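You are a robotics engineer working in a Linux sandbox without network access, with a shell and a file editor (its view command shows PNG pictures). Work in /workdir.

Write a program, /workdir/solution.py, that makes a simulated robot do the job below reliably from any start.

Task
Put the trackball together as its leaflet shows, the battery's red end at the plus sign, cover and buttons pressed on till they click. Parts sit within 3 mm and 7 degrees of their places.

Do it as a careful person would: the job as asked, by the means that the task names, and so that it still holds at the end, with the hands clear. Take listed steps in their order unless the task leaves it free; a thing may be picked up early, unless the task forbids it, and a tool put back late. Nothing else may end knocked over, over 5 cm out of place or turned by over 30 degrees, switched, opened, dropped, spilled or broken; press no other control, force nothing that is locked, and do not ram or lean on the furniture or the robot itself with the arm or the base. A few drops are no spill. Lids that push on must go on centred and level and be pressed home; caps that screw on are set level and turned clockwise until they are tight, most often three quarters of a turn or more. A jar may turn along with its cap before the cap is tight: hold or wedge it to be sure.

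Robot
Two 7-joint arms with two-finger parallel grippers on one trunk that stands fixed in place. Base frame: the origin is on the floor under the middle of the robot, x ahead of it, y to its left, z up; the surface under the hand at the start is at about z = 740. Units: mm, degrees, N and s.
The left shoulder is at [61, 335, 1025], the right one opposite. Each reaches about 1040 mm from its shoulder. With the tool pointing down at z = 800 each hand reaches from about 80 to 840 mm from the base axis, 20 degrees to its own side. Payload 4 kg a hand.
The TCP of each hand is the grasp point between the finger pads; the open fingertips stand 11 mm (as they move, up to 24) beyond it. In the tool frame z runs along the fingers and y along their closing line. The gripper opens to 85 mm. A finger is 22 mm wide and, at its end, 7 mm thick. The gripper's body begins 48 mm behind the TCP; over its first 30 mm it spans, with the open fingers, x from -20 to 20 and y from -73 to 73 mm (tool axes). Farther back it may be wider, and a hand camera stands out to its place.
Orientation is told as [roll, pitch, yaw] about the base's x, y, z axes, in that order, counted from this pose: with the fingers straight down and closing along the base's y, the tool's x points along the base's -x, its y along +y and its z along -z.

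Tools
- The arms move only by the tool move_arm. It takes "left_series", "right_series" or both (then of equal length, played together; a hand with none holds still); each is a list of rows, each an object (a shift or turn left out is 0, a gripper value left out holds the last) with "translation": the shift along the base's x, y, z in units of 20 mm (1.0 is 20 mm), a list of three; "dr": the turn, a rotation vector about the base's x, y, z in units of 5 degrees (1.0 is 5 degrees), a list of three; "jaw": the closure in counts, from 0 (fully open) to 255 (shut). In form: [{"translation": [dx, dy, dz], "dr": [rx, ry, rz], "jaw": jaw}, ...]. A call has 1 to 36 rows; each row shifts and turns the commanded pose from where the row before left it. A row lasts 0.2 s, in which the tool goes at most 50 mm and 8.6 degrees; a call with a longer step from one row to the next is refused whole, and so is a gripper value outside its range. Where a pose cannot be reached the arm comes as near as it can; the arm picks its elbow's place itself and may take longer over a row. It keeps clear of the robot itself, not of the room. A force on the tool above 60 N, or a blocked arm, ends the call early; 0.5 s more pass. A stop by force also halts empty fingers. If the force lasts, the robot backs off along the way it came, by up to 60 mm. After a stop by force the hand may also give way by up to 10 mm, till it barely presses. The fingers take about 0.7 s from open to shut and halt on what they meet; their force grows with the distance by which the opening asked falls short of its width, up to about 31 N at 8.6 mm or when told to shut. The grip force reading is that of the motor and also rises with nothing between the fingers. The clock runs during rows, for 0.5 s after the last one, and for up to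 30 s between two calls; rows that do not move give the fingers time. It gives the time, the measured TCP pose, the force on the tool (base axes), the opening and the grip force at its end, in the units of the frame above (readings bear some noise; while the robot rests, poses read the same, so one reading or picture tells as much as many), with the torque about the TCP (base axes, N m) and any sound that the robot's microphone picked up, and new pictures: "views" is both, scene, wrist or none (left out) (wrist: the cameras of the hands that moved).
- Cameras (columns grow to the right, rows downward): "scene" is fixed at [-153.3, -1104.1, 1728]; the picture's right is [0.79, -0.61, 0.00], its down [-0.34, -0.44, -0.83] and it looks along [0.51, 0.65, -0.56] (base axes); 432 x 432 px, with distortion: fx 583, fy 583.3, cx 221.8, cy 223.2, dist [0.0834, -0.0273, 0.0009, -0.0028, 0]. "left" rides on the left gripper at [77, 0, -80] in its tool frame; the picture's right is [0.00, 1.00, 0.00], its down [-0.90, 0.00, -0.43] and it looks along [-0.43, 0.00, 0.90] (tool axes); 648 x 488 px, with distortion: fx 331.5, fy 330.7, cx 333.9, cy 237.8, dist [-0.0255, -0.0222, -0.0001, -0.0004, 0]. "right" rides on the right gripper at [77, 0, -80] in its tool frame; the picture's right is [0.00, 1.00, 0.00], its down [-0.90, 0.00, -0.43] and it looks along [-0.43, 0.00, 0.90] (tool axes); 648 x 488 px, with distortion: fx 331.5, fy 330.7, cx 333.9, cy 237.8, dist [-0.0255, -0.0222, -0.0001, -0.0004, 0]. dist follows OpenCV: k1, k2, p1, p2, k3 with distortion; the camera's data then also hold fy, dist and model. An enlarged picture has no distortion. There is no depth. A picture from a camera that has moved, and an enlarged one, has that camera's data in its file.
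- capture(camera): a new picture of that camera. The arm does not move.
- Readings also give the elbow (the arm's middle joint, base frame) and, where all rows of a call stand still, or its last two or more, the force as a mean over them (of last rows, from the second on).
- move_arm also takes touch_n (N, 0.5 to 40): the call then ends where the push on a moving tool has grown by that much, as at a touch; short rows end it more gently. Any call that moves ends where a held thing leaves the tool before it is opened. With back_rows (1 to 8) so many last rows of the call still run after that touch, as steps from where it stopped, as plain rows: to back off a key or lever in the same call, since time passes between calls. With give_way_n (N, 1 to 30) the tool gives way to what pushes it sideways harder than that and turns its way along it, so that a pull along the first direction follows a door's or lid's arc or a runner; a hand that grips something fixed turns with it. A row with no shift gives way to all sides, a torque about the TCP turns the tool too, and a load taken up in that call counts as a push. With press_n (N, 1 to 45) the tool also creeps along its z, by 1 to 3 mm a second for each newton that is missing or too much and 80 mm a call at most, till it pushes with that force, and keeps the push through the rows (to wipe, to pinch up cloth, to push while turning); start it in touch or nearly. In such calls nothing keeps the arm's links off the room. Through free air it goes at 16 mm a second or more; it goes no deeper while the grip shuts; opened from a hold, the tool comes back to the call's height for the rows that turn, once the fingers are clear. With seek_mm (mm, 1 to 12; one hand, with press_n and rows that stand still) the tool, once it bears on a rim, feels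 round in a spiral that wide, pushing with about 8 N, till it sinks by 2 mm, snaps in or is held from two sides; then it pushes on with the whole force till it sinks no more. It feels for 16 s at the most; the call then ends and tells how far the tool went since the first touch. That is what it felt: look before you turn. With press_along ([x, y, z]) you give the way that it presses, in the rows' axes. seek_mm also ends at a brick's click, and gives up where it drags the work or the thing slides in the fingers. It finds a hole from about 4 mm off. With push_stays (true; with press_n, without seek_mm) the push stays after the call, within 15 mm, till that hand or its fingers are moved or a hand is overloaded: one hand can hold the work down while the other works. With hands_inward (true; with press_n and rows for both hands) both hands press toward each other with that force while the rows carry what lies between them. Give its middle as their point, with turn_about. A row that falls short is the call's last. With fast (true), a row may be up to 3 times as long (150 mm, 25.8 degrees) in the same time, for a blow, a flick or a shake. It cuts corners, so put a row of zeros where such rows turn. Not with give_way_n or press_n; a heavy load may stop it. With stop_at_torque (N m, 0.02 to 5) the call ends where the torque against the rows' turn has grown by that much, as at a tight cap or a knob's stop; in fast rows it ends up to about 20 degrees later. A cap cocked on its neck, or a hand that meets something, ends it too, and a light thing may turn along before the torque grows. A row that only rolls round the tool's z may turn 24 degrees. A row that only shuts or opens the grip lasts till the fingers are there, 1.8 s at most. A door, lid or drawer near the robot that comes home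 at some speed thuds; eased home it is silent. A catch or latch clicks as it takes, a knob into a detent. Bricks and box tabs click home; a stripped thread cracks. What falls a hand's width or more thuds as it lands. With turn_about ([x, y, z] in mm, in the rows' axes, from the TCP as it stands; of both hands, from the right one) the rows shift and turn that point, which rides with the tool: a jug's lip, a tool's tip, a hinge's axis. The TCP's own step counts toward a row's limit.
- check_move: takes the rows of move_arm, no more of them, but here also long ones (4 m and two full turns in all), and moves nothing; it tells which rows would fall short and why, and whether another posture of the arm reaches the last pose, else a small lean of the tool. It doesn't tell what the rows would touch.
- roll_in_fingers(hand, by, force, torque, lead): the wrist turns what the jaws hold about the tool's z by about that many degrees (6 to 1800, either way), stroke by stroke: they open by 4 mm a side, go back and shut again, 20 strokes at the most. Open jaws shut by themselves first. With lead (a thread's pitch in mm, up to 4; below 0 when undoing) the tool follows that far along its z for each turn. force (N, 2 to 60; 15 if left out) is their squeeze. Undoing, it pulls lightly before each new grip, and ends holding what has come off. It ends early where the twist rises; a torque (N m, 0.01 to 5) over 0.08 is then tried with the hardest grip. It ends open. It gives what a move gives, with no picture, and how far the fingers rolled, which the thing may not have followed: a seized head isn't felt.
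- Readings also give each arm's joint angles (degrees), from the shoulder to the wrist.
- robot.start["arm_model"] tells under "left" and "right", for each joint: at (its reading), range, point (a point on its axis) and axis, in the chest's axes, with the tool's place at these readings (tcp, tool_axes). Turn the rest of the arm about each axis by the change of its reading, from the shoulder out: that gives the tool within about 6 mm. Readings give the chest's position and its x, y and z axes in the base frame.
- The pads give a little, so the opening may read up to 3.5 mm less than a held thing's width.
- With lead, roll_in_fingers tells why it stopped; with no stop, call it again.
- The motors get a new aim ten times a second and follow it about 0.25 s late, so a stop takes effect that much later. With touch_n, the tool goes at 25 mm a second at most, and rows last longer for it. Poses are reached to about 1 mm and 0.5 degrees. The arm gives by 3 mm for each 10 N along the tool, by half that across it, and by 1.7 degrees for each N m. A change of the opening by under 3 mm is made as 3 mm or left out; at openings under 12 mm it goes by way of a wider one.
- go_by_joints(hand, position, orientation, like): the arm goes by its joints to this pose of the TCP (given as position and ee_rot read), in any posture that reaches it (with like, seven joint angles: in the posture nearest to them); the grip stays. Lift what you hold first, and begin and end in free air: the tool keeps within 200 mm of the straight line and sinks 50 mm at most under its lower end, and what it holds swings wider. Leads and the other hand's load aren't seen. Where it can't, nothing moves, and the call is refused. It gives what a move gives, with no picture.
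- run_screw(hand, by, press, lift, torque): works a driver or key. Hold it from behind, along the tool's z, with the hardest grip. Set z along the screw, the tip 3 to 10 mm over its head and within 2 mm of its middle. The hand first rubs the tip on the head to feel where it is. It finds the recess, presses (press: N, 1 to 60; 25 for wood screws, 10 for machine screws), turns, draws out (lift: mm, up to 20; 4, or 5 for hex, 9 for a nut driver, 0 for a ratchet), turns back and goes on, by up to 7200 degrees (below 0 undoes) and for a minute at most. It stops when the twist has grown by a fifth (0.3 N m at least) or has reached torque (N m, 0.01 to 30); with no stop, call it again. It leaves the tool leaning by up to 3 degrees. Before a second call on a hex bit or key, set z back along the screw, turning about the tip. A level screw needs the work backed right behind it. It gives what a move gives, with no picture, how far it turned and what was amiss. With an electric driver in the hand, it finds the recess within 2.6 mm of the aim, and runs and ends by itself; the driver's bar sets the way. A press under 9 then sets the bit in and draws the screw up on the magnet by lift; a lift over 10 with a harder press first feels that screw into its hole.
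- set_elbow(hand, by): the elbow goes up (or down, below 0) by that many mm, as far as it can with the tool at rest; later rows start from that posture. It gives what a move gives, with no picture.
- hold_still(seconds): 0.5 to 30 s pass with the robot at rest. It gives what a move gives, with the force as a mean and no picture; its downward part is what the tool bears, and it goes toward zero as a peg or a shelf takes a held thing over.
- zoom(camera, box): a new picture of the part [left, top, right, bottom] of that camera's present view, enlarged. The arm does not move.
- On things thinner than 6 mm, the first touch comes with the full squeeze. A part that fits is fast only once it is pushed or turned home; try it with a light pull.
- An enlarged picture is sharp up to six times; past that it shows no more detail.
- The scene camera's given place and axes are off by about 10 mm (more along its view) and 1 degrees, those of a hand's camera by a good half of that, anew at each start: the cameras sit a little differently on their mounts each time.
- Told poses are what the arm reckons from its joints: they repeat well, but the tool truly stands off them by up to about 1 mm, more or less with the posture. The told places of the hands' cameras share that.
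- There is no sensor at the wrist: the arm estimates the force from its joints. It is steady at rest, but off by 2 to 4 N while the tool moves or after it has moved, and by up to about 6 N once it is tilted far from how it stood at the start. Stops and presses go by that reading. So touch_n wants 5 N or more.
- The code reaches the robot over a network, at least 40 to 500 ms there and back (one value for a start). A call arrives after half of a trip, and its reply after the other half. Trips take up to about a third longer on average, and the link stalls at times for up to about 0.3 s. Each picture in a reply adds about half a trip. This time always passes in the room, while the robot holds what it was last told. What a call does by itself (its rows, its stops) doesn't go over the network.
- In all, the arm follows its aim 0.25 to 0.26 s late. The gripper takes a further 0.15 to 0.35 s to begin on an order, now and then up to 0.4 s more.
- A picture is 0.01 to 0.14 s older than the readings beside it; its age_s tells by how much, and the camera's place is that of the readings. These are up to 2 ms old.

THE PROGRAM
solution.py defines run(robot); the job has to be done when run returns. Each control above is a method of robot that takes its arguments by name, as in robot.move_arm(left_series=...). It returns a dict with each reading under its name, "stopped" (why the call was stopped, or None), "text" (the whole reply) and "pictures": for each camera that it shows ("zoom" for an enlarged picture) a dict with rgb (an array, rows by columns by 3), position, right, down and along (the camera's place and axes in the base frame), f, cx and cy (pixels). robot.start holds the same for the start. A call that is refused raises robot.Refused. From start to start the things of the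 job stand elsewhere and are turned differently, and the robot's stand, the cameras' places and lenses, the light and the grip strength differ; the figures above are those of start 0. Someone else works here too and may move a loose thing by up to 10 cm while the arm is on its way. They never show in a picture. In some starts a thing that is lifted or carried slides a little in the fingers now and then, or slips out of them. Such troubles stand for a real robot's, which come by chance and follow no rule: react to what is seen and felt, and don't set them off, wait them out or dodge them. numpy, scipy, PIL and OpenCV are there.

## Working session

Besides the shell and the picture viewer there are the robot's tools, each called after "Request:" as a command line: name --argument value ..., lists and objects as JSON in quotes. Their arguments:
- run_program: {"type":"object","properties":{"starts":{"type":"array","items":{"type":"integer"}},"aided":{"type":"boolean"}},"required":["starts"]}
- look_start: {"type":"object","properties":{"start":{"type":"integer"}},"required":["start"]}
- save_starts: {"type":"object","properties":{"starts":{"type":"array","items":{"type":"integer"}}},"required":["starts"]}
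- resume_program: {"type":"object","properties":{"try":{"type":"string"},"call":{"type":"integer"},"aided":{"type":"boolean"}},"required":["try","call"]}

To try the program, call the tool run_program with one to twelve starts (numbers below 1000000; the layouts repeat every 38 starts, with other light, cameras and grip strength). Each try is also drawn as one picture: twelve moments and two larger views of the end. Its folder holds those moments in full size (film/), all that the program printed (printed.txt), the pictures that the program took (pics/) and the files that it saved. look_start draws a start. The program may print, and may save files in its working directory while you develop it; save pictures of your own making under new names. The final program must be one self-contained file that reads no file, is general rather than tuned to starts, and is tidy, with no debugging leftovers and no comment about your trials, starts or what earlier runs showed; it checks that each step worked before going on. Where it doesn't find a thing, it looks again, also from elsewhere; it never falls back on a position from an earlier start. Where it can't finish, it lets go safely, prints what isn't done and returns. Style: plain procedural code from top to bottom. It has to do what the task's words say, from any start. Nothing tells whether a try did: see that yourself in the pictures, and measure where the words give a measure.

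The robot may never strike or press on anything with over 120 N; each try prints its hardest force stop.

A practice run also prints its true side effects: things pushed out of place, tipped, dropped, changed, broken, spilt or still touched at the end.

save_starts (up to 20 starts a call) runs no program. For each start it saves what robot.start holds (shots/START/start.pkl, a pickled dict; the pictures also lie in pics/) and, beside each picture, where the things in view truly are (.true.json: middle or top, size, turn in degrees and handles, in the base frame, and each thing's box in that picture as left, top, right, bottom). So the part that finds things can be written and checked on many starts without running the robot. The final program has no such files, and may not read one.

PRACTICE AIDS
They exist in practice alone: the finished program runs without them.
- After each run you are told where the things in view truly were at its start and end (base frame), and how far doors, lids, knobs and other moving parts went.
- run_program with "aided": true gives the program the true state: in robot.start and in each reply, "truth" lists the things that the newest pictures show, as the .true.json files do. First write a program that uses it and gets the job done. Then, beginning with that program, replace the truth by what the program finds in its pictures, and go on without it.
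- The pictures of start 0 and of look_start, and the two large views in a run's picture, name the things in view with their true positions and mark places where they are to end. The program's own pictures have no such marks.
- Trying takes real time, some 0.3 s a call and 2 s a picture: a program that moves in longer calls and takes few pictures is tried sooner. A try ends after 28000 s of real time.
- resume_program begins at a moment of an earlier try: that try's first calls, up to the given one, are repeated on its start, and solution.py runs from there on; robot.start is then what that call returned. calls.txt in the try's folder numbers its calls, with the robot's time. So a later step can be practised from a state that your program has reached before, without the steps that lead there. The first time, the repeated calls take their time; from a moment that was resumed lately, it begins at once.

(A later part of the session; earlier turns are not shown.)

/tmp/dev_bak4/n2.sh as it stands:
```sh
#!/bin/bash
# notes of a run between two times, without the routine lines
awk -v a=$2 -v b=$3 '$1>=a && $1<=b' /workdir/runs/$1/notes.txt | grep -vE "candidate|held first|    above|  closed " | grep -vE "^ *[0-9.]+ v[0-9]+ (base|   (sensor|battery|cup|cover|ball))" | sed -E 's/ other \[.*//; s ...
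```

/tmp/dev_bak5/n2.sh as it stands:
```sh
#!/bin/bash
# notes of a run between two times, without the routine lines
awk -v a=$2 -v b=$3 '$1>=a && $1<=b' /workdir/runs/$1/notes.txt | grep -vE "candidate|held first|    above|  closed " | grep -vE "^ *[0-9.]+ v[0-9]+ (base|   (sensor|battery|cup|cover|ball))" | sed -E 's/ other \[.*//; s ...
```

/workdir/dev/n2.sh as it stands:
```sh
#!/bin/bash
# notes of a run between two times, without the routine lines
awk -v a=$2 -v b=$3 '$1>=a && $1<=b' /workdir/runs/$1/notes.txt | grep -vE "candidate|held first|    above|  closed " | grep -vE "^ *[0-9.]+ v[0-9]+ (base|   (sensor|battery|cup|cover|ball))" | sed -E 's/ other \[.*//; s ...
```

```bash
cd /workdir/dev && cat mk.py && cat g_job.py
```

```text
import sys,re
names=['a_geom','b_shapes','c_see','d_move','e_find','f_plan','g_job']
s=''.join(open(f'/workdir/dev/{n}.py').read().rstrip('\n')+'\n\n\n' for n in names).rstrip('\n')+'\n'
if sys.argv[1:]==['final']: s=''.join(l for l in s.splitlines(True) if not re.match(r'\s*note(_\w+)?\(',l))
else: s+=open('/workdir/dev/z_notes.py').read()+''.join(open(f'/workdir/dev/{n}.py').read() for n in sys.argv[1:])
compile(s,'solution','exec');open('/workdir/solution.py','w').write(s)
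# ---------------------------------------------------------------------------
# Looking over the table
# ---------------------------------------------------------------------------

ORDER = ["sensor", "battery", "cup", "cover", "button", "button", "ball"]

# Tool poses for the left hand (x, y, z, yaw, pitch), mirrored for the right: two rounds of looks from different places.
ROUNDS = [[(580, 300, 990, 25, 8), (620, 130, 960, 10, 6), (560, -40, 980, 0, 3)],
          [(500, 360, 960, 30, 0), (480, 160, 950, 15, 0), (470, -30, 950, 0, 0), (640, 60, 930, 20, -8), (690, 240, 950, 10, -5)]]


def parking(hand):
    return tool_at(380, 470 * SIDE[hand], 1050, 55 * SIDE[hand])


def route(job, hand, goal, load, width, but):
    """Tool poses up, across and down to a goal, over everything that is known to stand in the way."""
    start = tool_pose(job, hand)
    solids = surroundings(job, but) if job["base"] is not None else []
    pieces = hand_shape(round(max(opening(job, hand), width or 0))) + list(load)
    floor = max(start[2, 3], goal[2, 3])
    if not load and norm(start[:2, 3] - goal[:2, 3]) > 110:
        floor = max(floor, TABLE + 135)
    for height in floor + np.arange(0, 200, 12):
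        first, last = raised(start, height - start[2, 3]), raised(goal, height - goal[2, 3])
        across = way_round(hand, first, last, job["readings"][hand + "_joint angles"][6], 15.0 if load else 35.0)
        if all(clearance(pieces, tool, solids) > 5 for tool in across[:-1]):
            break
    rise = path_between(start, first, 0, 15.0 if load else 30.0) if height > start[2, 3] + 1 else []
    sink = path_between(last, goal, 0, 15.0 if load else 25.0) if height > goal[2, 3] + 1 else []
    return [drawn_in(hand, tool) for tool in (rise + across + sink)[:-1]] + [goal]


def travel(job, hand, goal, load=(), width=None, but=None):
    """Takes a hand to a pose, with the other one out of its way. Tells whether it arrived."""
    if job["working"] not in (hand, None):
        park(job, job["working"])
    job["working"] = hand
    for _ in range(3):
        reply = follow(job, hand, route(job, hand, goal, load, width, but), width)
        miss = step_between(tool_pose(job, hand), goal)
        note("  MISS", hand, miss, job["readings"][hand + "_joint angles"]) if norm(miss) > 3 else None
        if reply["stopped"] or norm(miss) < 3:
            return not reply["stopped"]
        if tangled(job, hand):
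            swing_to_parking(job, hand)
    return False


def tangled(job, hand):
    """Whether the elbow has come down, or the wrist has flipped or is wound up."""
    joints = job["readings"][hand + "_joint angles"]
    return abs(joints[2]) > 70 or abs(joints[4]) > 168 or joints[5] < 8 or abs(joints[6]) > 173


def swing_to_parking(job, hand):
    """Lifts a hand, and brings it to its parking place by its joints, the elbow up and the wrist unwound."""
    tool, goal = tool_pose(job, hand), parking(hand)
    if tool[2, 3] < TABLE + 180:
        move_to(job, hand, drawn_in(hand, raised(tool, 70)))
        move_to(job, hand, drawn_in(hand, shift(min(600 - tool[0, 3], 0), 0, TABLE + 220 - tool[2, 3]) @ tool))
    yaw, pitch, roll = angles_of(goal)
    try:
        command(job, "go_by_joints", hand=hand, position=goal[:3, 3].tolist(), orientation=[roll, pitch, yaw],
                like=postures(hand, goal[None])[0][0].tolist())
    except job["robot"].Refused:
        note("  go_by_joints refused", hand)
        follow(job, hand, route(job, hand, goal, (), None, None))


def park(job, hand):
    job["working"] = hand
    if not travel(job, hand, parking(hand), width=85):
        swing_to_parking(job, hand)
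    job["working"] = None


def look_round(job, hand, stations):
    views = []
    for x, y, z, yaw, pitch in stations:
        travel(job, hand, tool_at(x, y * SIDE[hand], z, yaw * SIDE[hand], pitch), width=85)
        views.append(look(job, hand))
    return views


def look_from_sides(job, hand, point, count):
    """Pictures of a point from several sides, beginning with the side that the camera is on."""
    side = SIDE[hand]
    azimuth = math.degrees(math.atan2(point[1] - 330 * side, point[0] - 60))
    stations = []
    for yaw in (30, 90, 150, 210):
        tools = [aimed_at(point, 215, azimuth + side * yaw, pitch) for pitch in (0, -10, 10, -20, 20, -30)]
        stations += [tool for tool in tools if strain(hand, [tool])[0] < 0.9
                     and clearance(hand_shape(85), tool, surroundings(job), 20) > 15][:1]
    views = []
    while stations and len(views) < count:
        rolls = postures(hand, np.array(stations))[0][:, 6]
        if travel(job, hand, stations.pop(abs(rolls - job["readings"][hand + "_joint angles"][6]).argmin()), width=85):
            views.append(look(job, hand))
    return views


def look_at_base(job, hand, count):
    return look_from_sides(job, hand, raised(job["base"], 16)[:3, 3], count)


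def pad_terms(views):
    """The terms by which the finger pads in pictures tell how their camera sits, given by the first six parameters."""
    return [(view, pads, lambda params: (nudge(CAMERA_ON_TOOL, params[:6]), shift()), links)
            for view in views for pads, links in [visible_pads(round(view["width"], 1))]]


def calibrate(job, hand, views):
    """Finds how a camera sits on its hand, from the pads and several looks at the base. Tells whether they agree."""
    views, fits = views + look_at_base(job, hand, 4), []
    for rest in RESTS["base"]:
        def base_at(params, base=job["base"] @ rest):
            return nudge(base, np.r_[params[6:8], 0, 0, 0, params[8]])

        terms = [(view, SHAPES["base"], lambda params, tool=view["tool"]: (tool @ nudge(CAMERA_ON_TOOL, params[:6]), base_at(params)),
                  placed(finger_shape(85), view["tool"])) for view in views]
        params, counts = fit(terms + pad_terms(views), np.r_[job["mounts"][hand], 0, 0, 0], [5, 5, 5, 1, 1, 1, 5, 5, 3],
                             [8, 6, 4, 4, 2, 2, 1, 1, 1])
        fits.append((params[:6], base_at(params), counts[:len(views)]))
    mount, base, counts = max(fits, key=lambda result: result[2][:, 1].sum())
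    shares = [on_edge / points for points, on_edge in counts if points > 80]
    note("calibrate", hand, mount, shares, [result[2][:, 1].sum() for result in fits])
    agreed = len(shares) >= 2 and np.median(shares) > 0.65
    if agreed:
        job["mounts"][hand], job["base"] = mount, base
        job["calibrated"].add(hand)
    return agreed


def missing(job):
    """The kinds of the parts that are still to be fitted, in the leaflet's order."""
    kinds = list(ORDER)
    for kind, _ in job["fitted"]:
        kinds.remove(kind)
    return kinds


def survey(job, thorough):
    """Looks over the table with both hands and notes where things are. Tells whether it found the base."""
    views = look_from_sides(job, job["working"], job["lost at"], 3) if job["lost at"] is not None else []
    for hand in sorted(SIDE, key=lambda hand: hand != job["working"]):
        own = look_round(job, hand, ROUNDS[0] + ROUNDS[1] * thorough)
        if hand not in job["calibrated"]:
            job["mounts"][hand] = fit(pad_terms(own), np.zeros(6), [5, 5, 8, 0.3, 0.3, 0.3], [14, 12, 8, 5, 5])[0]
        views += own
    job["leaflets"] = find_leaflet(job, views) or job["leaflets"]
    base = find_base(job, views)
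    if base is None or not (job["leaflets"] or thorough):
        return False
    job["base"], job["loose"], job["lost at"] = base, [], None
    for hand in sorted(set(SIDE) - job["calibrated"], key=lambda hand: hand != job["working"]):
        if not calibrate(job, hand, [view for view in views if view["hand"] == hand]):
            return False
    if thorough:
        views += look_at_base(job, job["working"], 3)
    if not measure_base(job, views):
        return False
    for kind in dict.fromkeys(missing(job)):
        job["loose"] += [{"kind": kind, "pose": pose} for pose in find_parts(job, kind, missing(job).count(kind), views)]
    if job["work area"] is None:
        borne = [*apply(job["base"], layers((rounded(110, 118), 0))), *(part["pose"][:3, 3] for part in job["loose"])]
        job["work area"] = cv2.convexHull(np.float32(borne)[:, :2].copy())
    job["room"], job["headroom"] = map_clutter(job, views)
    note_state(job)
    return True


def measure_base(job, views, load=()):
    """Measures the base again, near where it was. Tells whether it is there."""
    others = list(load) + [piece for kind, pose in job["fitted"] for piece in placed(SHAPES[kind], job["base"] @ pose)]
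    others += [piece for part in job["loose"] if not load for piece in placed(SHAPES[part["kind"]], part["pose"])]
    unmoved = refine(job, SHAPES["base"], job["base"], views, [0.7, 0.7, 0.3, 0.1, 0.1, 0.5], [1.5, 1, 1], others)
    rough = refine(job, SHAPES["base"], job["base"], views, [3, 3, 0.3, 0.1, 0.1, 2], [6, 4], others)[0]
    moved = refine(job, SHAPES["base"], rough, views, [2, 2, 0.3, 0.1, 0.1, 1], [2, 1, 1], others)
    pose, share, count = moved if moved[1] > unmoved[1] + 0.1 else unmoved
    note("  base", step_between(job["base"], pose), share, count, "other", step_between(job["base"], moved[0])[:2], moved[1], unmoved[1])
    if share < 0.55 or count < 25:
        return bool(load) and count < 40 * share  # the load may hide too much of it to tell
    job["base"] = shift(*pose[:2, 3], TABLE) @ turn(z=heading(pose))
    return True


def measure_part(job, kind, pose, views, others):
    """A part's pose near the given one, and the share of its outline that bears it out."""
    pose = refine(job, SHAPES[kind], pose, views, [4, 4, 2, 3, 3, 6], [7, 5, 3], others)[0]
    pose, share, count = refine(job, SHAPES[kind], pose, views, [3, 3, 3, 5, 5, 4], [2.5, 2, 1.5, 1.5], others)
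    return plain(kind, pose), share if count >= 15 else 0.0


def track(job, part, views):
    """Measures a loose part again; it is taken to rest level where that fits as well. Tells whether it is there."""
    kind, others = part["kind"], surroundings(job, part)
    pose, share = measure_part(job, kind, part["pose"], views, others)
    level, level_share, _ = refine(job, SHAPES[kind], settled(kind, pose, 4.5), views, [2, 2, 0.01, 0.01, 0.01, 2], [2, 1.5, 1.5], others)
    note("  track", kind, len(views), step_between(part["pose"], pose), share, step_between(pose, level), level_share)
    if share > 0.5:
        part["pose"] = plain(kind, level) if level_share > share - 0.2 else pose
    return share > 0.5


# ---------------------------------------------------------------------------
# Taking a part and letting it go
# ---------------------------------------------------------------------------


def backed_off(tool, by):
    """The pose from which the fingers come down on either side of a part, this much higher."""
    closing = tool[:3, 1]
    way = np.array([0, 0, 1]) - closing * closing[2]
    return shift(*(way * by / way[2])) @ tool


def side_view(job, hand, hover, width):
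    """A pose near the hovering one, from which the camera sees the same place at another angle."""
    solids = surroundings(job)
    for x, y in [(-60, 0), (-35, 50), (-35, -50), (0, 60), (0, -60), (35, 45), (35, -45), (60, 0)]:
        tool = shift(*(turn(z=angles_of(hover)[0] + 180)[:3, :3] @ [x, y, 30])) @ hover
        if strain(hand, [tool])[0] < 0.9 and clearance(hand_shape(width), tool, solids, 12) > 10:
            return tool
    return drawn_in(hand, raised(hover, 60))


def roomy_opening(tool, width, solids):
    """The widest opening, up to 7 mm a side more than the part, that leaves the fingers clear."""
    least = min(clearance(finger_shape(min(width + 5, 85)), tool, solids), 3.0)
    for extra in (14, 11, 8):
        if clearance(finger_shape(min(width + extra, 85)), tool, solids) >= least - 0.01:
            return min(width + extra, 85)
    return min(width + 5, 85)


def holding(job, plan):
    """Whether the fingers still have the part. If they have closed in on it, they are first given time to shut."""
    if 4.0 < opening(job, plan["hand"]) < plan["width"] - 4.5:
        set_fingers(job, plan["hand"], 0)
    return opening(job, plan["hand"]) > 4.0


def pick(job, plan):
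    """Takes a part as planned and lifts it, noting its pose in the tool's frame. Tells whether it has it."""
    part, hand, width = plan["part"], plan["hand"], plan["width"]
    kind, planned = part["kind"], part["pose"]
    grip = inverse(planned) @ plan["start"] @ plan["grip"]
    wide = roomy_opening(planned @ grip, width, surroundings(job, part))
    travel(job, hand, side_view(job, hand, backed_off(planned @ grip, HOVER), wide), width=wide)
    views = [look(job, hand, middle_of(kind, planned), 70)]
    job["sure"] = track(job, part, views)
    if job["sure"]:
        travel(job, hand, backed_off(part["pose"] @ grip, HOVER), but=part)
        views.append(look(job, hand, middle_of(kind, part["pose"]), 50))
        job["sure"] = track(job, part, views[1:]) and track(job, part, views)
    tool = part["pose"] @ grip
    if not job["sure"]:
        job["failed grips"].append((hand, tool))
        job["vain looks"].append((kind, middle_of(kind, planned)))
    if not job["sure"] or norm(step_between(planned @ grip, tool)) > 9:
        return False
    note("  pick at", part["pose"][:3, 3], heading(part["pose"]), "open", wide, truth_of(job, kind))
    if not move_to(job, hand, backed_off(tool, 20), touch_n=10)["stopped"]:
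        move_to(job, hand, tool, 10.0, touch_n=10)
    note("  down", step_between(tool, tool_pose(job, hand)))
    if norm(tool[:3, 3] - tool_pose(job, hand)[:3, 3]) < 2.5:
        set_fingers(job, hand, 0)
        note("  closed", opening(job, hand))
        if -4.5 < opening(job, hand) - width < 2.0:
            plan["held"] = shift(*(inverse(tool_pose(job, hand)) @ tool)[:3, 3] * [1, 0, 1]) @ inverse(plan["grip"])
            measure_grip(job, plan)
            move_to(job, hand, backed_off(tool, 40), 10.0)
            if holding(job, plan):
                return True
        else:
            set_fingers(job, hand, wide)
    job["failed grips"].append((hand, tool))
    job["sure"], job["lost at"] = False, middle_of(kind, part["pose"])
    move_to(job, hand, backed_off(tool_pose(job, hand), HOVER))
    return False


def fit_held(job, plan, view, start, sigma, reaches):
    """Lays the held part onto a view, with sigma across, along the closing line and downward. Gives its pose and share."""
    kind, camera = plan["part"]["kind"], nudge(CAMERA_ON_TOOL, job["mounts"][plan["hand"]])
< truncated lines 293-363 >
...[:3, 3] + [0, 0, shortfall])


def let_go(job, plan):
    """Opens the fingers a little and draws them up."""
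    hand = plan["hand"]
    plan["part"]["pose"] = plain(plan["part"]["kind"], held_pose(job, plan))
    set_fingers(job, hand, opening(job, hand) + 5)
    move_to(job, hand, backed_off(tool_pose(job, hand), 40), 10.0)


def set_down(job, plan, goals):
    """Sets the held part down at the handiest of the goals. Tells whether it still had it to set down."""
    hand, part = plan["hand"], plan["part"]
    tools = np.array(goals) @ inverse(plan["held"])
    costs = stance_costs(hand, raised(tools, 3), plan["width"]) + np.linalg.norm(tools[:, :3, 3] - tool_pose(job, hand)[:3, 3], axis=1) / 200
    goal = goals[best_stance(job, raised(tools, 3), costs, plan["width"], surroundings(job, part))[1]]
    note("  set down", goal[:3, 3])
    if carry(job, plan, raised(goal, 35)) and measure_held(job, plan):
        carry(job, plan, raised(goal, 12))
    if holding(job, plan):
        lower(job, plan, np.r_[held_pose(job, plan)[:2, 3], goal[2, 3] - 10])
    if not holding(job, plan):
        return False
    let_go(job, plan)
    return True


def put_back(job, plan):
    """Sets the held part down where it came from, or else on a free spot."""
    part = plan["part"]
    spots = [shift(*spot) @ turn(z=angle) @ WAYSIDE_RESTS[part["kind"]][0] for spot in free_spots(job, part, 3) for angle in range(0, 360, 30)]
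    return set_down(job, plan, [plan["start"]] * (not (spots and on_base(job, plan["start"]))) + spots)


# ---------------------------------------------------------------------------
# Fitting a part
# ---------------------------------------------------------------------------

ENTRY = {"sensor": 12, "battery": 17, "cup": 9, "cover": 17, "button": 9, "ball": 16}  # this high, a part is clear of its seat
ENTERED = {"sensor": 5.5, "battery": 5, "cup": 5, "cover": 8, "button": 6.8, "ball": 16}  # lower than this, it is on its way in
PRESS_AT = {"cover": 24, "button": 22}  # the parts that click, and the height of their tops
HIDDEN_BY = {"sensor": "cup", "battery": "cover", "cup": "ball"}
# Where to feel for the seat, along and across the part.
FEELERS = [(0, 0), (0, 0.5), (0, -0.5), (-0.8, 0), (0.8, 0), (0, 1.0), (0, -1.0), (-1.8, 0), (1.8, 0), (0, -1.8), (0, 1.8),
           (1.6, 0.8), (-1.6, 0.8), (-1.6, -0.8), (1.6, -0.8), (3.2, 0), (-3.2, 0), (0, 2.8), (0, -2.8)]


def misfit(kind, pose, seat):
    """How far a part is from a seat, in mm and in degrees."""
    spin = min((step_between(plain(kind, same), pose)[3:] for same in same_poses(kind, [seat])), key=norm)
    return norm(middle_of(kind, pose) - middle_of(kind, seat)), norm(spin[:2] if SYMMETRY[kind] > 2 else spin)


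def seat_under(job, part, distance, angle):
    """The free seat that a loose part is within this distance and angle of, or None."""
    for seat in free_seats(job, part["kind"]):
        if np.all(np.array(misfit(part["kind"], part["pose"], seat)) < [distance, angle]):
            return seat
    return None


def least_fall(job, plan, tool):
    """How far above its seat the part has to be let go for the fingers to stay clear; None if that is too far."""
    solids, most = surroundings(job, plan["part"]), MAY_FALL.get(plan["part"]["kind"], 0.0)
    if stance_costs(plan["hand"], raised(tool, most + 1.5)[None], plan["width"])[0] == np.inf:
        return None
    for fall, gap in [(fall, 1.0) for fall in np.arange(0, most + 0.6, 0.5 if most else 1.0)] + [(most + 1.0 if most else 0.0, -1.5)]:
        if clearance(hand_shape(min(plan["width"] + 5, 85)), raised(tool, fall), solids) > gap:
            return fall
    return None


def line_up(job, plan, seat):
    """Brings the held part to just above its seat, measuring part and base on the way. Tells whether all is well."""
    kind, hand = plan["part"]["kind"], plan["hand"]
    for height in (max(ENTRY[kind] + 10, TABLE + 40 - lowest(SHAPES[kind], plan["goal"])), ENTRY[kind] + 3):
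        if not (carry(job, plan, raised(job["base"] @ seat, height)) and measure_held(job, plan)):
            return False
        view = look(job, hand)
        job["sure"] = measure_base(job, [view], placed(SHAPES[kind], view["tool"] @ plan["held"]))
        if not job["sure"] or least_fall(job, plan, job["base"] @ seat @ inverse(plan["held"])) is None:
            return False
    return True


def insert(job, plan):
    """Lowers the held part into its seat, feeling around where it lands on a rim. Tells whether it went in."""
    kind, clicks = plan["part"]["kind"], job["clicks"]
    seat = inverse(job["base"]) @ plan["goal"]
    for feelers in (FEELERS[:5], FEELERS):
        if not line_up(job, plan, seat):
            return False
        goal, height = job["base"] @ seat, ENTRY[kind] - 2
        fall = least_fall(job, plan, goal @ inverse(plan["held"]))
        if norm(step_between(held_pose(job, plan), goal)[3:]) > 0.9:
            move_to(job, plan["hand"], raised(goal, ENTRY[kind] + 3) @ inverse(plan["held"]))
        for along, across in feelers:
            point = apply(goal, [along, across, 0])
            shift_held(job, plan, point + [0, 0, height + 2.5])
            note("    above", inverse(goal)[:3, :3] @ step_between(goal, held_pose(job, plan))[:3], step_between(goal, held_pose(job, plan))[3:])
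            lower(job, plan, point + [0, 0, fall or -4])
            height = held_pose(job, plan)[2, 3] - goal[2, 3]
            note("  lowered", (along, across), inverse(goal)[:3, :3] @ step_between(goal, held_pose(job, plan))[:3], "fall", fall, job["readings"][plan["hand"] + "_ft_force"])
            if not holding(job, plan):
                return False
            if height < max(ENTERED[kind], fall + 1.3) or job["clicks"] > clicks:
                return True
    return False


def pressing_pose(job, hand, part, along):
    """The tool pose at which the shut fingertips meet a part's top, this far along it from the middle."""
    point = apply(part["pose"], [along, 0, PRESS_AT[part["kind"]]])
    stances = list(itertools.product((0, 90, 180, 270), (0, 8, -8, 16, -16, 24, -24)))
    tools = np.array([tool_at(*point, heading(part["pose"]) + yaw, lean) @ shift(9 * np.sign(lean), 0, -fingertip(0))
                      for yaw, lean in stances])
    costs = stance_costs(hand, tools, 0) + [norm(step_between(tool_pose(job, hand), tool)[3:]) / 300 for tool in tools]
    costs += [1.0 + (yaw % 180 > 0) if lean else 0.0 for yaw, lean in stances]
    cost, best = best_stance(job, tools, costs, 0, surroundings(job, part))
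    return (cost, hand, tools[best])


def press(job, hand, tool, limit):
    """Presses down from a pose till a click is heard, the force is at its limit or the fingers slide, and eases off again."""
    clicks, idle = job["clicks"], np.array(job["readings"][hand + "_ft_force"], float)
    asked, force = np.zeros(3), np.zeros(3)
    while job["clicks"] == clicks and force[2] < limit and asked[2] > -48:
        step = np.r_[np.sign(force[:2]) * np.maximum(abs(force[:2]) - 2.5, 0) / 4, -4.0 if force[2] < limit - 12 else -2.5]
        reply = command(job, "move_arm", **{hand + "_series": [{"translation": (step / 20).tolist()}, {}]})
        asked, force = asked + step, reply[hand + "_ft_force"] - idle
        gone = step_between(tool, tool_pose(job, hand))
        note("    press", force, gone[:3])
        if reply["stopped"] or norm(gone[:2]) > 4 or gone[2] < -9:
            break
    command(job, "move_arm", **{hand + "_series": [{"translation": ((-asked + [0, 0, 15]) / 80).tolist()}] * 4})
    return job["clicks"] > clicks


def click_in(job, part):
    """Presses a part that lies in its seat: in the middle, then toward its ends. Tells whether it clicked."""
    for along, limit in ((0, 33), (10, 36), (-10, 36), (0, 42)):
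        options = [pressing_pose(job, hand, part, along) for hand in SIDE]
        cost, hand, tool = min(options, key=lambda option: option[0] + 1.5 * (option[1] != job["working"]))
        note("  press with", hand, cost, angles_of(tool))
        if cost < np.inf and travel(job, hand, raised(tool, 20), width=0):
            set_fingers(job, hand, 0)
            move_to(job, hand, raised(tool, 3), 10.0, touch_n=8)
            if press(job, hand, tool, limit):
                return True
    return False


def check_fitted(job, views):
    """Strikes from the list those fitted parts that lie open and are no longer in their seats. Tells whether all are."""
    kinds = [kind for kind, _ in job["fitted"] if kind in HIDDEN_BY]
    covered = [kind for kind, _ in job["fitted"]] + [part["kind"] for part in job["loose"] if on_base(job, part["pose"])]
    for kind in kinds:
        if HIDDEN_BY[kind] not in covered:
            seat, rest = job["base"] @ SEATS[kind][0], [entry for entry in job["fitted"] if entry[0] != kind]
            pose, share = measure_part(job, kind, seat, views, surroundings(dict(job, fitted=rest)))
            note("  still", kind, share, misfit(kind, pose, seat))
            if share > 0.6 and np.any(np.array(misfit(kind, pose, seat)) > [3.5, 8.0]) or 0 < share < 0.3:
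                job["fitted"] = rest
                return False
    return True


def inspect(job, part=None):
    """Measures the base and a part on it, and sees that the fitted parts are still in place. Tells whether all is as thought."""
    views = look_at_base(job, job["working"] or "left", 2)
    job["sure"] = measure_base(job, views)
    if job["sure"] and part:
        part["pose"], share = measure_part(job, part["kind"], part["pose"], views, surroundings(job, part))
        note("  inspect", part["kind"], share, [misfit(part["kind"], part["pose"], job["base"] @ seat) for seat in SEATS[part["kind"]]], truth_of(job, part["kind"], part["pose"]))
        job["sure"] = share > 0.5
    job["sure"] = job["sure"] and check_fitted(job, views)
    if not job["sure"]:
        job["lost at"] = raised(job["base"], 16)[:3, 3]
    return job["sure"]


def tick_off(job, part, seat):
    job["loose"] = [other for other in job["loose"] if other is not part]
    job["fitted"].append((part["kind"], inverse(job["base"]) @ seat))


def finish(job, part, clicked=False):
    """Checks a part that has been let go in its seat, presses it home if it clicks, and ticks it off."""
    kind, part["checked"] = part["kind"], True
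    seat = seat_under(job, part, 7.0, 15.0) if clicked or inspect(job, part) else None
    if seat is None:
        return
    if kind not in PRESS_AT:
        if kind == "ball" or seat_under(job, part, 2.6, 7.0) is not None:
            tick_off(job, part, seat)
    elif clicked or click_in(job, part):
        tick_off(job, part, seat)
        inspect(job)
    else:
        inspect(job, part)


def plan_for(job, kind):
    """The best way to bring a part of a kind to its seat, or else toward it; None if there is none."""
    parts, seats = [part for part in job["loose"] if part["kind"] == kind], free_seats(job, kind)
    plans = [plan for plan in (plan_move(job, part, seats) for part in parts) if plan]
    if all(plan["cost"] > 15 for plan in plans):
        plans += [plan for plan in (plan_detour(job, part, seats) for part in parts) if plan]
    return min(plans, key=lambda plan: plan["cost"], default=None)


def move_part(job, plan):
    """Takes a part and brings it to its seat or its wayside spot; where that fails, it is set down again."""
    if not pick(job, plan):
        return
    clicks, part = job["clicks"], plan["part"]
    if not plan["detour"] and insert(job, plan):
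        let_go(job, plan)
        finish(job, part, job["clicks"] > clicks)
        return
    job["failed grips"].append((plan["hand"], plan["start"] @ plan["grip"]))
    if not (holding(job, plan) and (set_down(job, plan, [plan["goal"]]) if plan["detour"] else put_back(job, plan))):
        job["sure"], job["lost at"] = False, np.r_[held_pose(job, plan)[:2, 3], TABLE + 12]


def drag_free(job, part):
    """Draws a part that cannot be pinched where it lies a little way aside. Tells whether there was a way to try."""
    drag = plan_drag(job, part) if len(job["drags"]) < 8 else None
    note("DRAG", *([drag[0], angles_of(drag[1]), drag[2]] if drag else []))
    if drag is None:
        return False
    (hand, tool, way), middle = drag, middle_of(part["kind"], part["pose"])
    job["drags"].append((middle, way))
    if travel(job, hand, raised(tool, 12), width=0):
        set_fingers(job, hand, 0)
        if move_to(job, hand, raised(tool, -14), 5.0, touch_n=6)["stopped"]:
            move_to(job, hand, shift(*way) @ raised(tool_pose(job, hand), -1.5), 4.0, touch_n=14)
            note("  dragged", step_between(tool, tool_pose(job, hand)), job["readings"][hand + "_ft_force"])
        move_to(job, hand, raised(tool_pose(job, hand), 30), 5.0)
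    job["sure"], job["lost at"] = False, middle + way / 2
    return True


def advance(job, kind):
    """One attempt at fitting a part of a kind. Tells whether there was anything to try."""
    for part in job["loose"]:
        if part["kind"] == kind and not part.get("checked") and seat_under(job, part, 7.0, 20.0) is not None:
            finish(job, part)
            return True
    plan = plan_for(job, kind)
    note("PLAN", kind, *([plan["hand"], plan["width"], angles_of(plan["start"] @ plan["grip"]), angles_of(plan["goal"] @ plan["grip"]), inverse(plan["grip"])[:3, 3], plan["cost"], plan["detour"]] if plan else []))
    if plan is None:
        return any(drag_free(job, part) for part in job["loose"] if part["kind"] == kind)
    move_part(job, plan)
    return True


def new_job(robot):
    """All that is known and kept track of while the job is done."""
    job = {"robot": robot, "readings": dict(robot.start), "working": None, "clicks": 0,
           "calibrated": set(), "mounts": {hand: np.zeros(6) for hand in SIDE}, "offsets": {hand: np.zeros(6) for hand in SIDE},
           "base": None, "leaflets": [], "loose": [], "fitted": [], "work area": None,
           "sure": False, "lost at": None, "failed grips": [], "vain looks": [], "drags": []}
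    job["biases"] = {hand: make_view(robot.start["pictures"][hand], hand, 0)["tool"][:3, 3] - read_tool(job, hand)[:3, 3]
                     for hand in SIDE}
    return job


def run(robot):
    job = new_job(robot)
    for hand in SIDE:
        swing_to_parking(job, hand)
    fruitless = 0
    for _ in range(40):
        if not missing(job) or fruitless == 4:
            break
        fitted, surveyed = len(job["fitted"]), not job["sure"]
        job["sure"] = job["sure"] or survey(job, fruitless > 0)
        if job["sure"] and advance(job, missing(job)[0]):
            fruitless = 0
        else:
            job["sure"], fruitless = False, fruitless + surveyed
        note("SETBACK", missing(job)[:1]) if len(job["fitted"]) <= fitted else None
    if job["working"]:
        park(job, job["working"])
    print("Not fitted: " + ", ".join(missing(job)) if missing(job) else "The trackball is assembled.")
```

```bash
cd /workdir/dev && ./n2.sh 038_start3 340 560 220 | head -120
```

```text
350.0 v14 calibrate left [ 2.05 1.95 -5.13 -0.4 0.03 0.44] [0.94 0.99 0.97 0.95 0.92 0.93] [1213. 223. 801. 214.]
350.0 v14 base [ 0.4 -0.33 -0.62 0.08 0.01 -0.02] 0.88 945
358.6 v16 base [-0.35 0.32 0.09 -0.01 0.01 -0.07] 0.95 368
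358.6 v16 inspect sensor 0.81 [[0.64 0.77]] 
358.6 v16 PLAN battery left 14 [33.98 0. 0. ] [98.3 -0. -0. ] [ 3. -0. 22.19] 3.35 False
363.3 v17 track battery 1 [-0.28 0.29 -1.03 0.76 -1.14 -0.35] 1.00 [-0.02 -0.1 1.03 -0.76 1.14 -0.04] 0.95
364.8 v18 track battery 1 [ 1.49 1.1 -2.3 0.86 -1.29 -0.04] 0.79 [-1.08 -0.74 2.3 -0.86 1.29 0.07] 0.78
364.8 v18 track battery 2 [-0.45 -0.35 0.88 -0.23 0.35 -0.01] 0.86 [ 0.06 0.09 -0.88 0.23 -0.35 -0.08] 0.87
364.8 v18 pick at [567.51 8.55 747.1 ] -146.46 open 19 
368.4 v18 STOP 3 the force on the tool change
368.4 v18 down [ 0.56 -0.67 5.71 0.11 -0.03 0.13]
369.4 v18 SETBACK ['battery']
397.6 v27 base [-0.21 0.29 -0.06 0.01 0.01 0.32] 0.94 1187
397.6 v27 PLAN battery right 14 [-145.89 -0. 0. ] [-81.63 -0. 0. ] [-3. 0. 22.19] 4.19 False
409.6 v28 track battery 1 [ 1.21 -0.52 -0.04 0.15 -0.22 0.38] 0.92 [-0.06 0.06 0.04 -0.15 0.22 0.24] 0.87
411.1 v29 track battery 1 [-0.47 -0.7 -0.61 -0.1 0.15 -1.2 ] 0.94 [ 0.31 0.21 0.61 0.1 -0.15 0. ] 0.92
411.1 v29 track battery 2 [ 0.52 0.3 1.16 1.12 -1.69 -0.12] 0.84 [-0.34 -0.24 -1.16 -1.12 1.69 0.02] 0.89
411.1 v29 pick at [568.73 7.46 747.1 ] -146.56 open 19 
414.4 v29 down [ 0.67 -0.59 5.19 0.29 -0.01 -0.25]
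415.3 v29 SETBACK ['battery']
443.5 v38 base [-0.07 0.07 -0.29 0.01 0.02 0.16] 0.92 1128
443.5 v38 PLAN battery left 14 [33.84 15. -0. ] [98.22 15. 0. ] [ 4.83 -0. 23.48] 6.81 False
452.6 v39 track battery 1 [-0.65 0.42 -0.3 0.01 -0.02 -0.03] 1.00 [ 0.07 -0.01 0.3 -0.01 0.02 -0.14] 0.97
454.1 v40 track battery 1 [ 1.4 1.08 -4.23 2.85 -4.29 -0.14] 1.00 [-1.27 -0.93 4.24 -2.84 4.29 0.04] 0.85
454.1 v40 track battery 2 [-0.06 -0.1 0.27 0.12 -0.18 0.03] 0.91 [ 0. 0.01 -0.27 -0.12 0.18 -0.03] 0.91
454.1 v40 pick at [567.74 8.65 747.1 ] -146.42 open 19 
457.3 v40 down [ 2.19 -1.19 7.11 -0.25 -0.38 -0.2 ]
458.2 v40 SETBACK ['battery']
487.1 v49 base [-0.02 0.11 -0.37 0.05 0.01 0.19] 0.97 1216
487.1 v49 PLAN battery left 14 [-146.14 -0. 0. ] [-81.6 -0. -0. ] [-3. 0. 22.19] 8.12 False
504.5 v50 track battery 1 [ 0.35 0.08 0.59 0.23 -0.35 -0.3 ] 0.98 [-0.11 -0.06 -0.59 -0.23 0.35 -0. ] 0.99
506.8 v51 track battery 1 [-0.01 -0.27 0.48 0.06 -0.08 0.25] 0.97 [-0.24 -0.18 -0.48 -0.06 0.08 -0.04] 0.97
506.8 v51 track battery 2 [ 0.51 0.46 1.18 0.5 -0.75 0.08] 0.93 [-0.33 -0.22 -1.18 -0.5 0.75 -0.06] 0.95
506.8 v51 pick at [567.76 8.02 747.1 ] -146.20 open 19 
510.1 v51 down [ 0.89 -1.61 5.98 0.12 -0.46 0.01]
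511.3 v51 SETBACK ['battery']
537.5 v60 base [-0.16 0.24 -0.1 0. 0.03 0.27] 0.93 1187
537.5 v60 PLAN battery left 14 [-146.13 -27. 0. ] [-81.61 -27. 0. ] [-1.46 0. 24.46] 9.12 False
555.4 v61 track battery 1 [-1.13 -0.84 -2.59 0.01 -0.01 0.06] 0.95 [ 1.34 0.75 2.59 -0.01 0.01 0.03] 0.94
556.9 v62 track battery 1 [-1.71 -1.23 -1.19 -0.8 1.18 -0.07] 0.91 [ 1.07 0.59 1.19 0.79 -1.18 -0.15] 0.86
556.9 v62 track battery 2 [ 1.11 0.82 1.04 0.34 -0.51 0.17] 0.89 [-0.71 -0.45 -1.04 -0.34 0.51 0.06] 0.89
556.9 v62 pick at [567.46 7.8 747.1 ] -146.04 open 19 
```

```bash
cd /workdir/dev && sed -n 290,366p g_job.py; cat f_plan.py; cat x_nodetour.py x_two.py x_res.py
```

```text
    def pose_at(step):
        return frame @ nudge(shift(), step) @ inverse(frame) @ start

    pieces = [piece for piece in SHAPES[kind] if piece["tone"] != "dark" or kind == "sensor"]
    step, counts = fit([(view, pieces, lambda step: (camera, pose_at(step)), finger_shape(round(view["width"])))],
                       np.zeros(6), sigma, reaches)
    return pose_at(step), counts[0, 1] / max(counts[0, 0], 20)


def look_at_held(job, plan):
    return look(job, plan["hand"], middle_of(plan["part"]["kind"], held_pose(job, plan)), 50)


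def measure_grip(job, plan):
    """Measures how a part that has just been pinched, and still rests where it was, lies between the fingers."""
    plan["down"] = -tool_pose(job, plan["hand"])[2, :3]
    if plan["part"]["kind"] != "ball":  # too glossy to measure from so near, and the cup guides it
        view = look_at_held(job, plan)
        pose, share = fit_held(job, plan, view, plan["held"], [1.5, 0.7, 0.25, 0.3, 0.4, 0.7], [2.5, 1.5, 1.5])
        note("  grip", step_between(plan["held"], pose), share, truth_of(job, plan["part"]["kind"], view["tool"] @ pose))
        if share > 0.5:
            plan["held"] = pose


def measure_held(job, plan):
    """Measures how far the held part has sunk and turned in the fingers. Tells whether it was seen there."""
    if plan["part"]["kind"] == "ball":
        return True
    view, held = look_at_held(job, plan), plan["held"]
    pose, share = fit_held(job, plan, view, held, [0.3, 0.3, 3, 0.2, 0.3, 0.4], [5, 3, 2, 1.5, 1.5])
    note("    held first", step_between(held, pose), share)
    if share < 0.5 or norm(step_between(held, pose)[:3]) > 1.0:
        pinch = shift(z=fingertip(plan["width"]) - 5)
        for sunk, angle in [(sunk, angle) for angle in (0, -10, 10, -22, 22) for sunk in (2, 7)]:
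            start = shift(*(sunk * plan["down"])) @ pinch @ turn(y=angle) @ inverse(pinch) @ held
            other, other_share = fit_held(job, plan, view, start, [0.7, 0.3, 3, 0.3, 5, 0.5], [4, 2.5, 1.5, 1.5, 1.5])
            if other_share > share + (0.06 if angle or sunk > 2 else -0.02):
                pose, share = other, other_share
    note("  held", step_between(held, pose), share, truth_of(job, plan["part"]["kind"], view["tool"] @ pose))
    plan["down"] = -view["tool"][2, :3]
    if share > 0.45 and norm(step_between(held, pose)[:3]) > 0.7:
        plan["held"] = pose
    return share > 0.45


def carry(job, plan, pose):
    """Carries the held part to a pose. Tells whether it got there with it."""
    load = placed(SHAPES[plan["part"]["kind"]], plan["held"])
    return travel(job, plan["hand"], pose @ inverse(plan["held"]), load, but=plan["part"]) and holding(job, plan)


def held_pose(job, plan):
    return tool_pose(job, plan["hand"]) @ plan["held"]


def shift_held(job, plan, point, stride=25.0, **options):
    """Shifts the held part to a point without turning it."""
    tool = shift(*(point - held_pose(job, plan)[:3, 3])) @ tool_pose(job, plan["hand"])
    return move_to(job, plan["hand"], tool, stride, **options)


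def lower(job, plan, point):
    """Lowers the held part toward a point till it touches, and takes the push off again."""
    if not shift_held(job, plan, point, 5.0, touch_n=7)["stopped"]:
        shortfall = held_pose(job, plan)[2, 3] - point[2]
        if shortfall > 1.5:
            shift_held(job, plan, held_pose(job, plan)[:3, 3] + [0, 0, shortfall])


def let_go(job, plan):
    """Opens the fingers a little and draws them up."""
    hand = plan["hand"]
    plan["part"]["pose"] = plain(plan["part"]["kind"], held_pose(job, plan))
    set_fingers(job, hand, opening(job, hand) + 5)
    move_to(job, hand, backed_off(tool_pose(job, hand), 40), 10.0)

# ---------------------------------------------------------------------------
# Choosing how to take a part
# ---------------------------------------------------------------------------

# Where a part can be pinched: the point between the pads, the turn from the part's y to their closing line, the width,
# how far the tips may reach past the point (best first), and the cost of choosing this pinch.
ACROSS, ALONG, THROUGH = [(0, 0, 0), (0, 0, 180)], [(0, 0, 90), (0, 0, -90)], [(90, 0, 0), (-90, 0, 0)]
PINCHES = {"sensor": [((0, 0, 6), ACROSS[:1], 24, (4.7, 3.0, 2.0), 0), ((0, 0, 7), ALONG[:1], 18, (3.5,), 2),
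                      ((0, 0, 1), ALONG[:1], 44, (6.0, 3.0), 3), ((0, 0, 5), THROUGH, 10, (5.0,), 4)],
           "battery": [*[((x, 0, 0), ACROSS, 14, (5.7, 4.0, 2.3), abs(x) / 10) for x in (0, 5, -5)],
                       ((0, 0, 0), ALONG, 50, (4.0,), 2)],
           "cup": [((0, 0, 9), ACROSS[:1], 52, (5.0, 3.0), 0), ((0, 0, 8), THROUGH, 16, (2.0,), 4)],
           "cover": [*[((x, 0, 20), ACROSS[:1], 38, (9.0, 5.0), abs(x) / 12) for x in (0, 14, -14)],
                     ((0, 0, 20), ALONG[:1], 78, (9.0, 5.0), 2), ((0, 0, 7), ALONG[:1], 73, (3.0,), 3),
                     ((0, 0, 12), THROUGH, 24, (2.0,), 4)],
           "button": [*[((x, 0, 16), ACROSS[:1], 20, (4.5, 2.5, 1.0), abs(x) / 10) for x in (0, 12, -12)],
                      ((0, 0, 16), ALONG[:1], 52, (5.0, 3.0), 3), ((0, 0, 12), ALONG[:1], 52, (3.0,), 5),
                      ((0, 0, 11), THROUGH, 22, (6.0,), 4)],
           "ball": [((0, 0, 0), ACROSS[:1], 44, (10.0, 6.0), 0)]}
# Boxes (height of the middle, size) by whose edges and corners a part can be drawn out of a tight place.
BOXES = {"sensor": [(5, (18, 24, 10)), (1, (44, 24, 2))], "battery": [(0, (50, 14, 14))], "cup": [(8, (52, 0, 16))],
         "cover": [(12, (73, 34, 24)), (20, (78, 38, 0))], "button": [(16, (52, 20, 12))], "ball": [(0, (44, 0, 0))]}
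# How a part may be let go on the way to its seat, the handiest first.
WAYSIDE_RESTS = {"sensor": [shift(z=8), shift(z=2) @ ON_SIDE["sensor"], UPSIDE_DOWN["sensor"]], "battery": [shift(z=7)],
                 "cup": [shift(), ON_SIDE["cup"], UPSIDE_DOWN["cup"]], "cover": [shift(), ON_SIDE["cover"], UPSIDE_DOWN["cover"]],
                 "button": [shift(), shift(z=3) @ ON_SIDE["button"], UPSIDE_DOWN["button"]], "ball": [shift(z=22)]}
MAY_FALL = {"sensor": 4.0, "button": 4.5, "ball": 7.0}  # how far above its seat a part may be let go
HOVER = 46.0


def edge_pinches(kind):
    """Pinches near the edges and corners of a part."""
    pinches = []
    for (height, size), (axis, spins) in itertools.product(BOXES[kind], enumerate((ALONG, ACROSS, THROUGH))):
        insets = [(0, length / 2 - 5, 5 - length / 2) if length > 15 and k != axis else (0,) for k, length in enumerate(size)]
        pinches += [((x, y, z + height), spins, size[axis], (4.0, 1.9), 5 + norm([x, y, z]) / 10)
                    for x, y, z in itertools.product(*insets) if size[axis] > 6]
    return pinches


@functools.lru_cache(maxsize=None)
def grips_of(kind, by_edges):
    """All grips of a kind of part: the tool's poses in the part's frame, their widths and their costs."""
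    leans, points, grips = [0, 5, 10, 15, 20, *range(27, 180, 7)], cloud_of(SHAPES[kind]), []
    pinches = [*itertools.product(PINCHES[kind], (0, 3, -3, 6, -6)), *itertools.product(edge_pinches(kind), (0, 8, -8) * by_edges)]
    for (point, spins, width, bites, cost), aside in pinches:
        for spin, lean, bite in itertools.product(spins, {*leans, *(-lean for lean in leans)}, bites):
            tips = shift(*point) @ turn(*spin) @ turn(y=lean) @ DOWN @ shift(aside, 0, bite)
            x, y, z = apply(inverse(tips), points).T
            if not np.any((abs(x) < 12) & ((abs(y) > width / 2 + 1) & (z < 1) | (z < -50))):
                grips.append((tips @ shift(z=-fingertip(width)), width, cost + 2 * (bites[0] - bite) / bites[0] + (aside / 8) ** 2))
    return tuple(np.array(column) for column in zip(*grips))


def same_poses(kind, poses):
    return np.array([pose @ turn(z=360 * k / SYMMETRY[kind]) for pose in poses for k in range(SYMMETRY[kind])])


def depth_outside(points, piece, reach):
    """Roughly the least distance of the points from a solid, or the reach if it is more."""
    low, high = piece["corners"].min(axis=0) - reach, piece["corners"].max(axis=0) + reach
    near = points[np.all((points > low) & (points < high), axis=1)]
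    return (near @ piece["planes"][:, :3].T + piece["planes"][:, 3]).max(axis=1).min(initial=reach)


def cloud_of(pieces):
    return np.vstack([np.vstack([piece["edges"][:, :3], piece["corners"]]) for piece in solids_of(pieces)])


def clearance(pieces, tool, solids, reach=8.0):
    """The gap between a shape that rides on the tool and the solids around it."""
    points = apply(tool, cloud_of(pieces))
    low, high = points.min(axis=0) - reach, points.max(axis=0) + reach
    near = [piece for piece in solids if np.all(piece["corners"].max(axis=0) > low) and np.all(piece["corners"].min(axis=0) < high)]
    corners = apply(inverse(tool), np.vstack([np.zeros((0, 3))] + [piece["corners"] for piece in near]))
    return min([depth_outside(points, piece, reach) for piece in near]
               + [depth_outside(corners, piece, reach) for piece in solids_of(pieces)])


def stance_costs(hand, tools, widths):
    """How awkward each tool pose is for an arm; endless where it is out of reach or too near the table."""
    flat = tools.reshape(-1, 4, 4)
    costs = np.full(len(flat), np.inf)
    widths = np.broadcast_to(widths, tools.shape[:-2]).ravel()
    for width in np.unique(widths):
        rows = np.flatnonzero((widths == width) & (flat[:, 2, 2] < -0.45))
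        corners = np.vstack([piece["corners"] for piece in hand_shape(width)])
        heights = flat[rows, 2, :3] @ corners.T + flat[rows, 2, 3:] - TABLE
        low = (heights - np.where(corners[:, 2] < -40, 6.0, 0.0)).min(axis=1)
        effort = np.maximum(strain(hand, flat[rows]), strain(hand, raised(flat[rows], HOVER)))
        lean = np.degrees(np.arccos(np.minimum(-flat[rows, 2, 2], 1)))
        cost = 1.2 * effort ** 2 + (lean / 22) ** 2
        costs[rows] = np.where((effort < 1) & (low > 1.0), cost, np.inf)
    return costs.reshape(tools.shape[:-2])


def crowding(job, tool, width, solids):
    """The cost of the fingers' nearness to other things at a tool pose; endless where they would touch."""
    gap = min(clearance(hand_shape(min(width + 5, 85)), tool, solids, 5.0), clearance(finger_shape(width)[:2], tool, solids, 5.0))
    if gap < 0.3:
        return np.inf
    fingers = apply(tool, cloud_of(finger_shape(min(width + 8, 85))))
    fingers = fingers[fingers[:, 2] < TABLE + 38]
    body = apply(tool, cloud_of(hand_shape(width)[4:]))
    body = body[body[:, 2] < TABLE + 45]
    return (2.5 * ((5 - gap) / 5) ** 2 + 5 * np.sum(room_at(job["room"], fingers) < 2) / max(len(fingers), 50)
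            + 4 * min(np.sum(room_at(job["headroom"], body) < 7), 3))


def best_stance(job, tools, costs, width, solids):
    """The cheapest of the tool poses, as (cost, index)."""
    best = (np.inf, 0)
    for k in np.argsort(costs):
        if costs[k] >= best[0]:
            break
        best = min(best, (costs[k] + crowding(job, tools[k], width, solids), k))
    return best


def plan_move(job, part, goals, onward=0.0, by_edges=False):
    """The best hand and grip to bring a loose part to one of the goals, which may each add an onward cost; or None."""
    kind, seated = part["kind"], on_base(job, goals[0])
    grips, widths, grip_costs = grips_of(kind, by_edges)
    starts, ends = same_poses(kind, [part["pose"]]), same_poses(kind, goals)
    onward = np.repeat(np.broadcast_to(onward, len(goals)), SYMMETRY[kind])
    picks, places = starts[None] @ grips[:, None], raised(ends, MAY_FALL.get(kind, 0.0) * seated)[None] @ grips[:, None]
    solids = surroundings(job, part)
    options = []
    for hand in SIDE:
        pick_costs, place_costs = stance_costs(hand, picks, widths[:, None]), np.full(places.shape[:2], np.inf)
        usable = np.isfinite(pick_costs).any(axis=1)
        place_costs[usable] = stance_costs(hand, places[usable], widths[usable, None]) + onward
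        place_costs[seated & (places[..., 2, 0] < -0.57)] = np.inf  # the camera would hang too low to see the seat
        for failed_hand, failed in job["failed grips"]:
            alike = (np.linalg.norm(picks[..., :3, 3] - failed[:3, 3], axis=-1) < 8) & (abs(picks[..., :3, 1] @ failed[:3, 1]) > 0.95)
            pick_costs += alike * (1.0 + (hand == failed_hand) + 2 * (picks[..., :3, 0] @ failed[:3, 0] > 0.9))
        least = grip_costs + pick_costs.min(axis=1) + place_costs.min(axis=1)
        options += [(least[g], hand, g, pick_costs[g], place_costs[g]) for g in np.flatnonzero(np.isfinite(least))]
    best = None
    for tried, (least, hand, g, pick_costs, place_costs) in enumerate(sorted(options, key=lambda option: option[0])):
        if best and (least > best["cost"] or tried > 400):
            break
        pick_cost, start = best_stance(job, picks[g], pick_costs, widths[g], solids)
        if pick_cost < np.inf:
            place_cost, end = best_stance(job, places[g], place_costs, widths[g], solids)
            cost = grip_costs[g] + pick_cost + place_cost
            if cost < (best["cost"] if best else np.inf):
                best = {"cost": cost, "part": part, "hand": hand, "grip": grips[g], "width": widths[g],
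                        "start": starts[start], "goal": ends[end], "detour": not seated}
    return best


def free_spots(job, part, count):
    """Places on the table where a part can be set down and taken again, handiest first."""
    spots = np.array([[x, y, TABLE] for x in range(360, 800, 8) for y in range(-400, 450, 8)
                      if cv2.pointPolygonTest(job["work area"], (x, y), False) > 0], float)
    room = room_at(job["room"], spots)
    for piece in surroundings(job, part):
        outline = cv2.convexHull(piece["corners"][:, :2].astype(np.float32))
        room = np.minimum(room, [-cv2.pointPolygonTest(outline, spot[:2], True) for spot in spots])
    need = np.linalg.norm(cloud_of(SHAPES[part["kind"]])[:, :2], axis=1).max() + 8
    stretch = np.hypot(spots[:, 0] - 60, abs(spots[:, 1]) + 330)
    merit = np.minimum(room, need + 25) - 0.4 * np.maximum(stretch - 690, 0)
    chosen = []
    for k in np.argsort(-merit):
        if room[k] > need and len(chosen) < count and all(norm(spots[k] - other) > 60 for other in chosen):
            chosen.append(spots[k])
    return chosen


def plan_detour(job, part, seats):
    """The first of the moves by way of free spots, and turning the part up if need be, that end at a seat; or None."""
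    goals, onward, best = [], [], None
    spots = free_spots(job, part, 3)
    for rest in WAYSIDE_RESTS[part["kind"]]:
        handier = len(goals)
        for pose in [shift(*spot) @ turn(z=angle) @ rest for spot in spots for angle in range(0, 360, 45)]:
            there = dict(part, pose=pose)
            later = dict(job, loose=[there if other is part else other for other in job["loose"]])
            plan = plan_move(later, there, seats) or handier and plan_move(later, there, goals[:handier], onward[:handier])
            if plan:
                goals.append(pose)
                onward.append(plan["cost"] + 3)
        best = plan_move(job, part, goals, onward, True) if goals else None
        if best and best["cost"] < min(onward) + 12:
            break
    return best



def plan_drag(job, part):
    """The hand, the pose of its shut fingertips on a hemmed-in part, and the way to draw that toward open ground; or None."""
    kind, pose, solids = part["kind"], part["pose"], surroundings(job, part)
    middle, heights = middle_of(kind, pose), apply(pose, cloud_of(SHAPES[kind]))[:, 2]
    walls = [piece for piece in solids if piece["corners"][:, 2].max() > heights.min() + 3]

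    def merit(way):
        gaps = [clearance(SHAPES[kind], shift(*(way * share + [0, 0, 1.5])) @ pose, walls, 12) for share in (0.2, 0.4, 0.6, 0.8, 1)]
        tried = sum(norm(middle - place) < 10 and way @ other > 0.8 * way @ way for place, other in job["drags"])
        inward = min(cv2.pointPolygonTest(job["work area"], (middle + way)[:2], True), 0)
        return 3 * np.minimum(gaps, 0).sum() + gaps[-1] + 0.2 * min(room_at(job["room"], (middle + way)[None])[0], 30) + 0.3 * inward - 40 * tried

    way = max((apply(turn(z=heading(pose) + angle), [26, 0, 0]) for angle in range(0, 360, 15)), key=merit)
    tools = np.array([tool_at(*middle[:2], heights.max(), yaw, lean) @ shift(9 * np.sign(lean), 0, -fingertip(0))
                      for yaw in range(0, 360, 30) for lean in (0, 15, -15, 30, -30)])
    ends = shift(*way) @ tools
    crowded = [max(crowding(job, tool, 0, solids) for tool in pair) for pair in zip(tools, ends)]
    costs = {hand: np.maximum(stance_costs(hand, tools, 0), stance_costs(hand, ends, 0)) + crowded for hand in SIDE}
    hand = min(costs, key=lambda hand: costs[hand].min())
    return (hand, tools[costs[hand].argmin()], way) if costs[hand].min() < np.inf else None


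def edge_pinches(kind): return []
ORDER = ["sensor", "battery"]


ORDER = ["sensor", "battery"]


_run = run
class Proxy:
    def __init__(self, robot):
        self.robot, self.start = robot, dict(robot.start)
        pictures = {}
        for hand in SIDE:
            reply = robot.capture(camera=hand); pictures[hand] = reply["pictures"][hand]
        self.start.update(robot.hold_still(seconds=0.5)); self.start["pictures"] = pictures
    def __getattr__(self, name): return getattr(self.robot, name)
def run(robot):
    _run(Proxy(robot))
```

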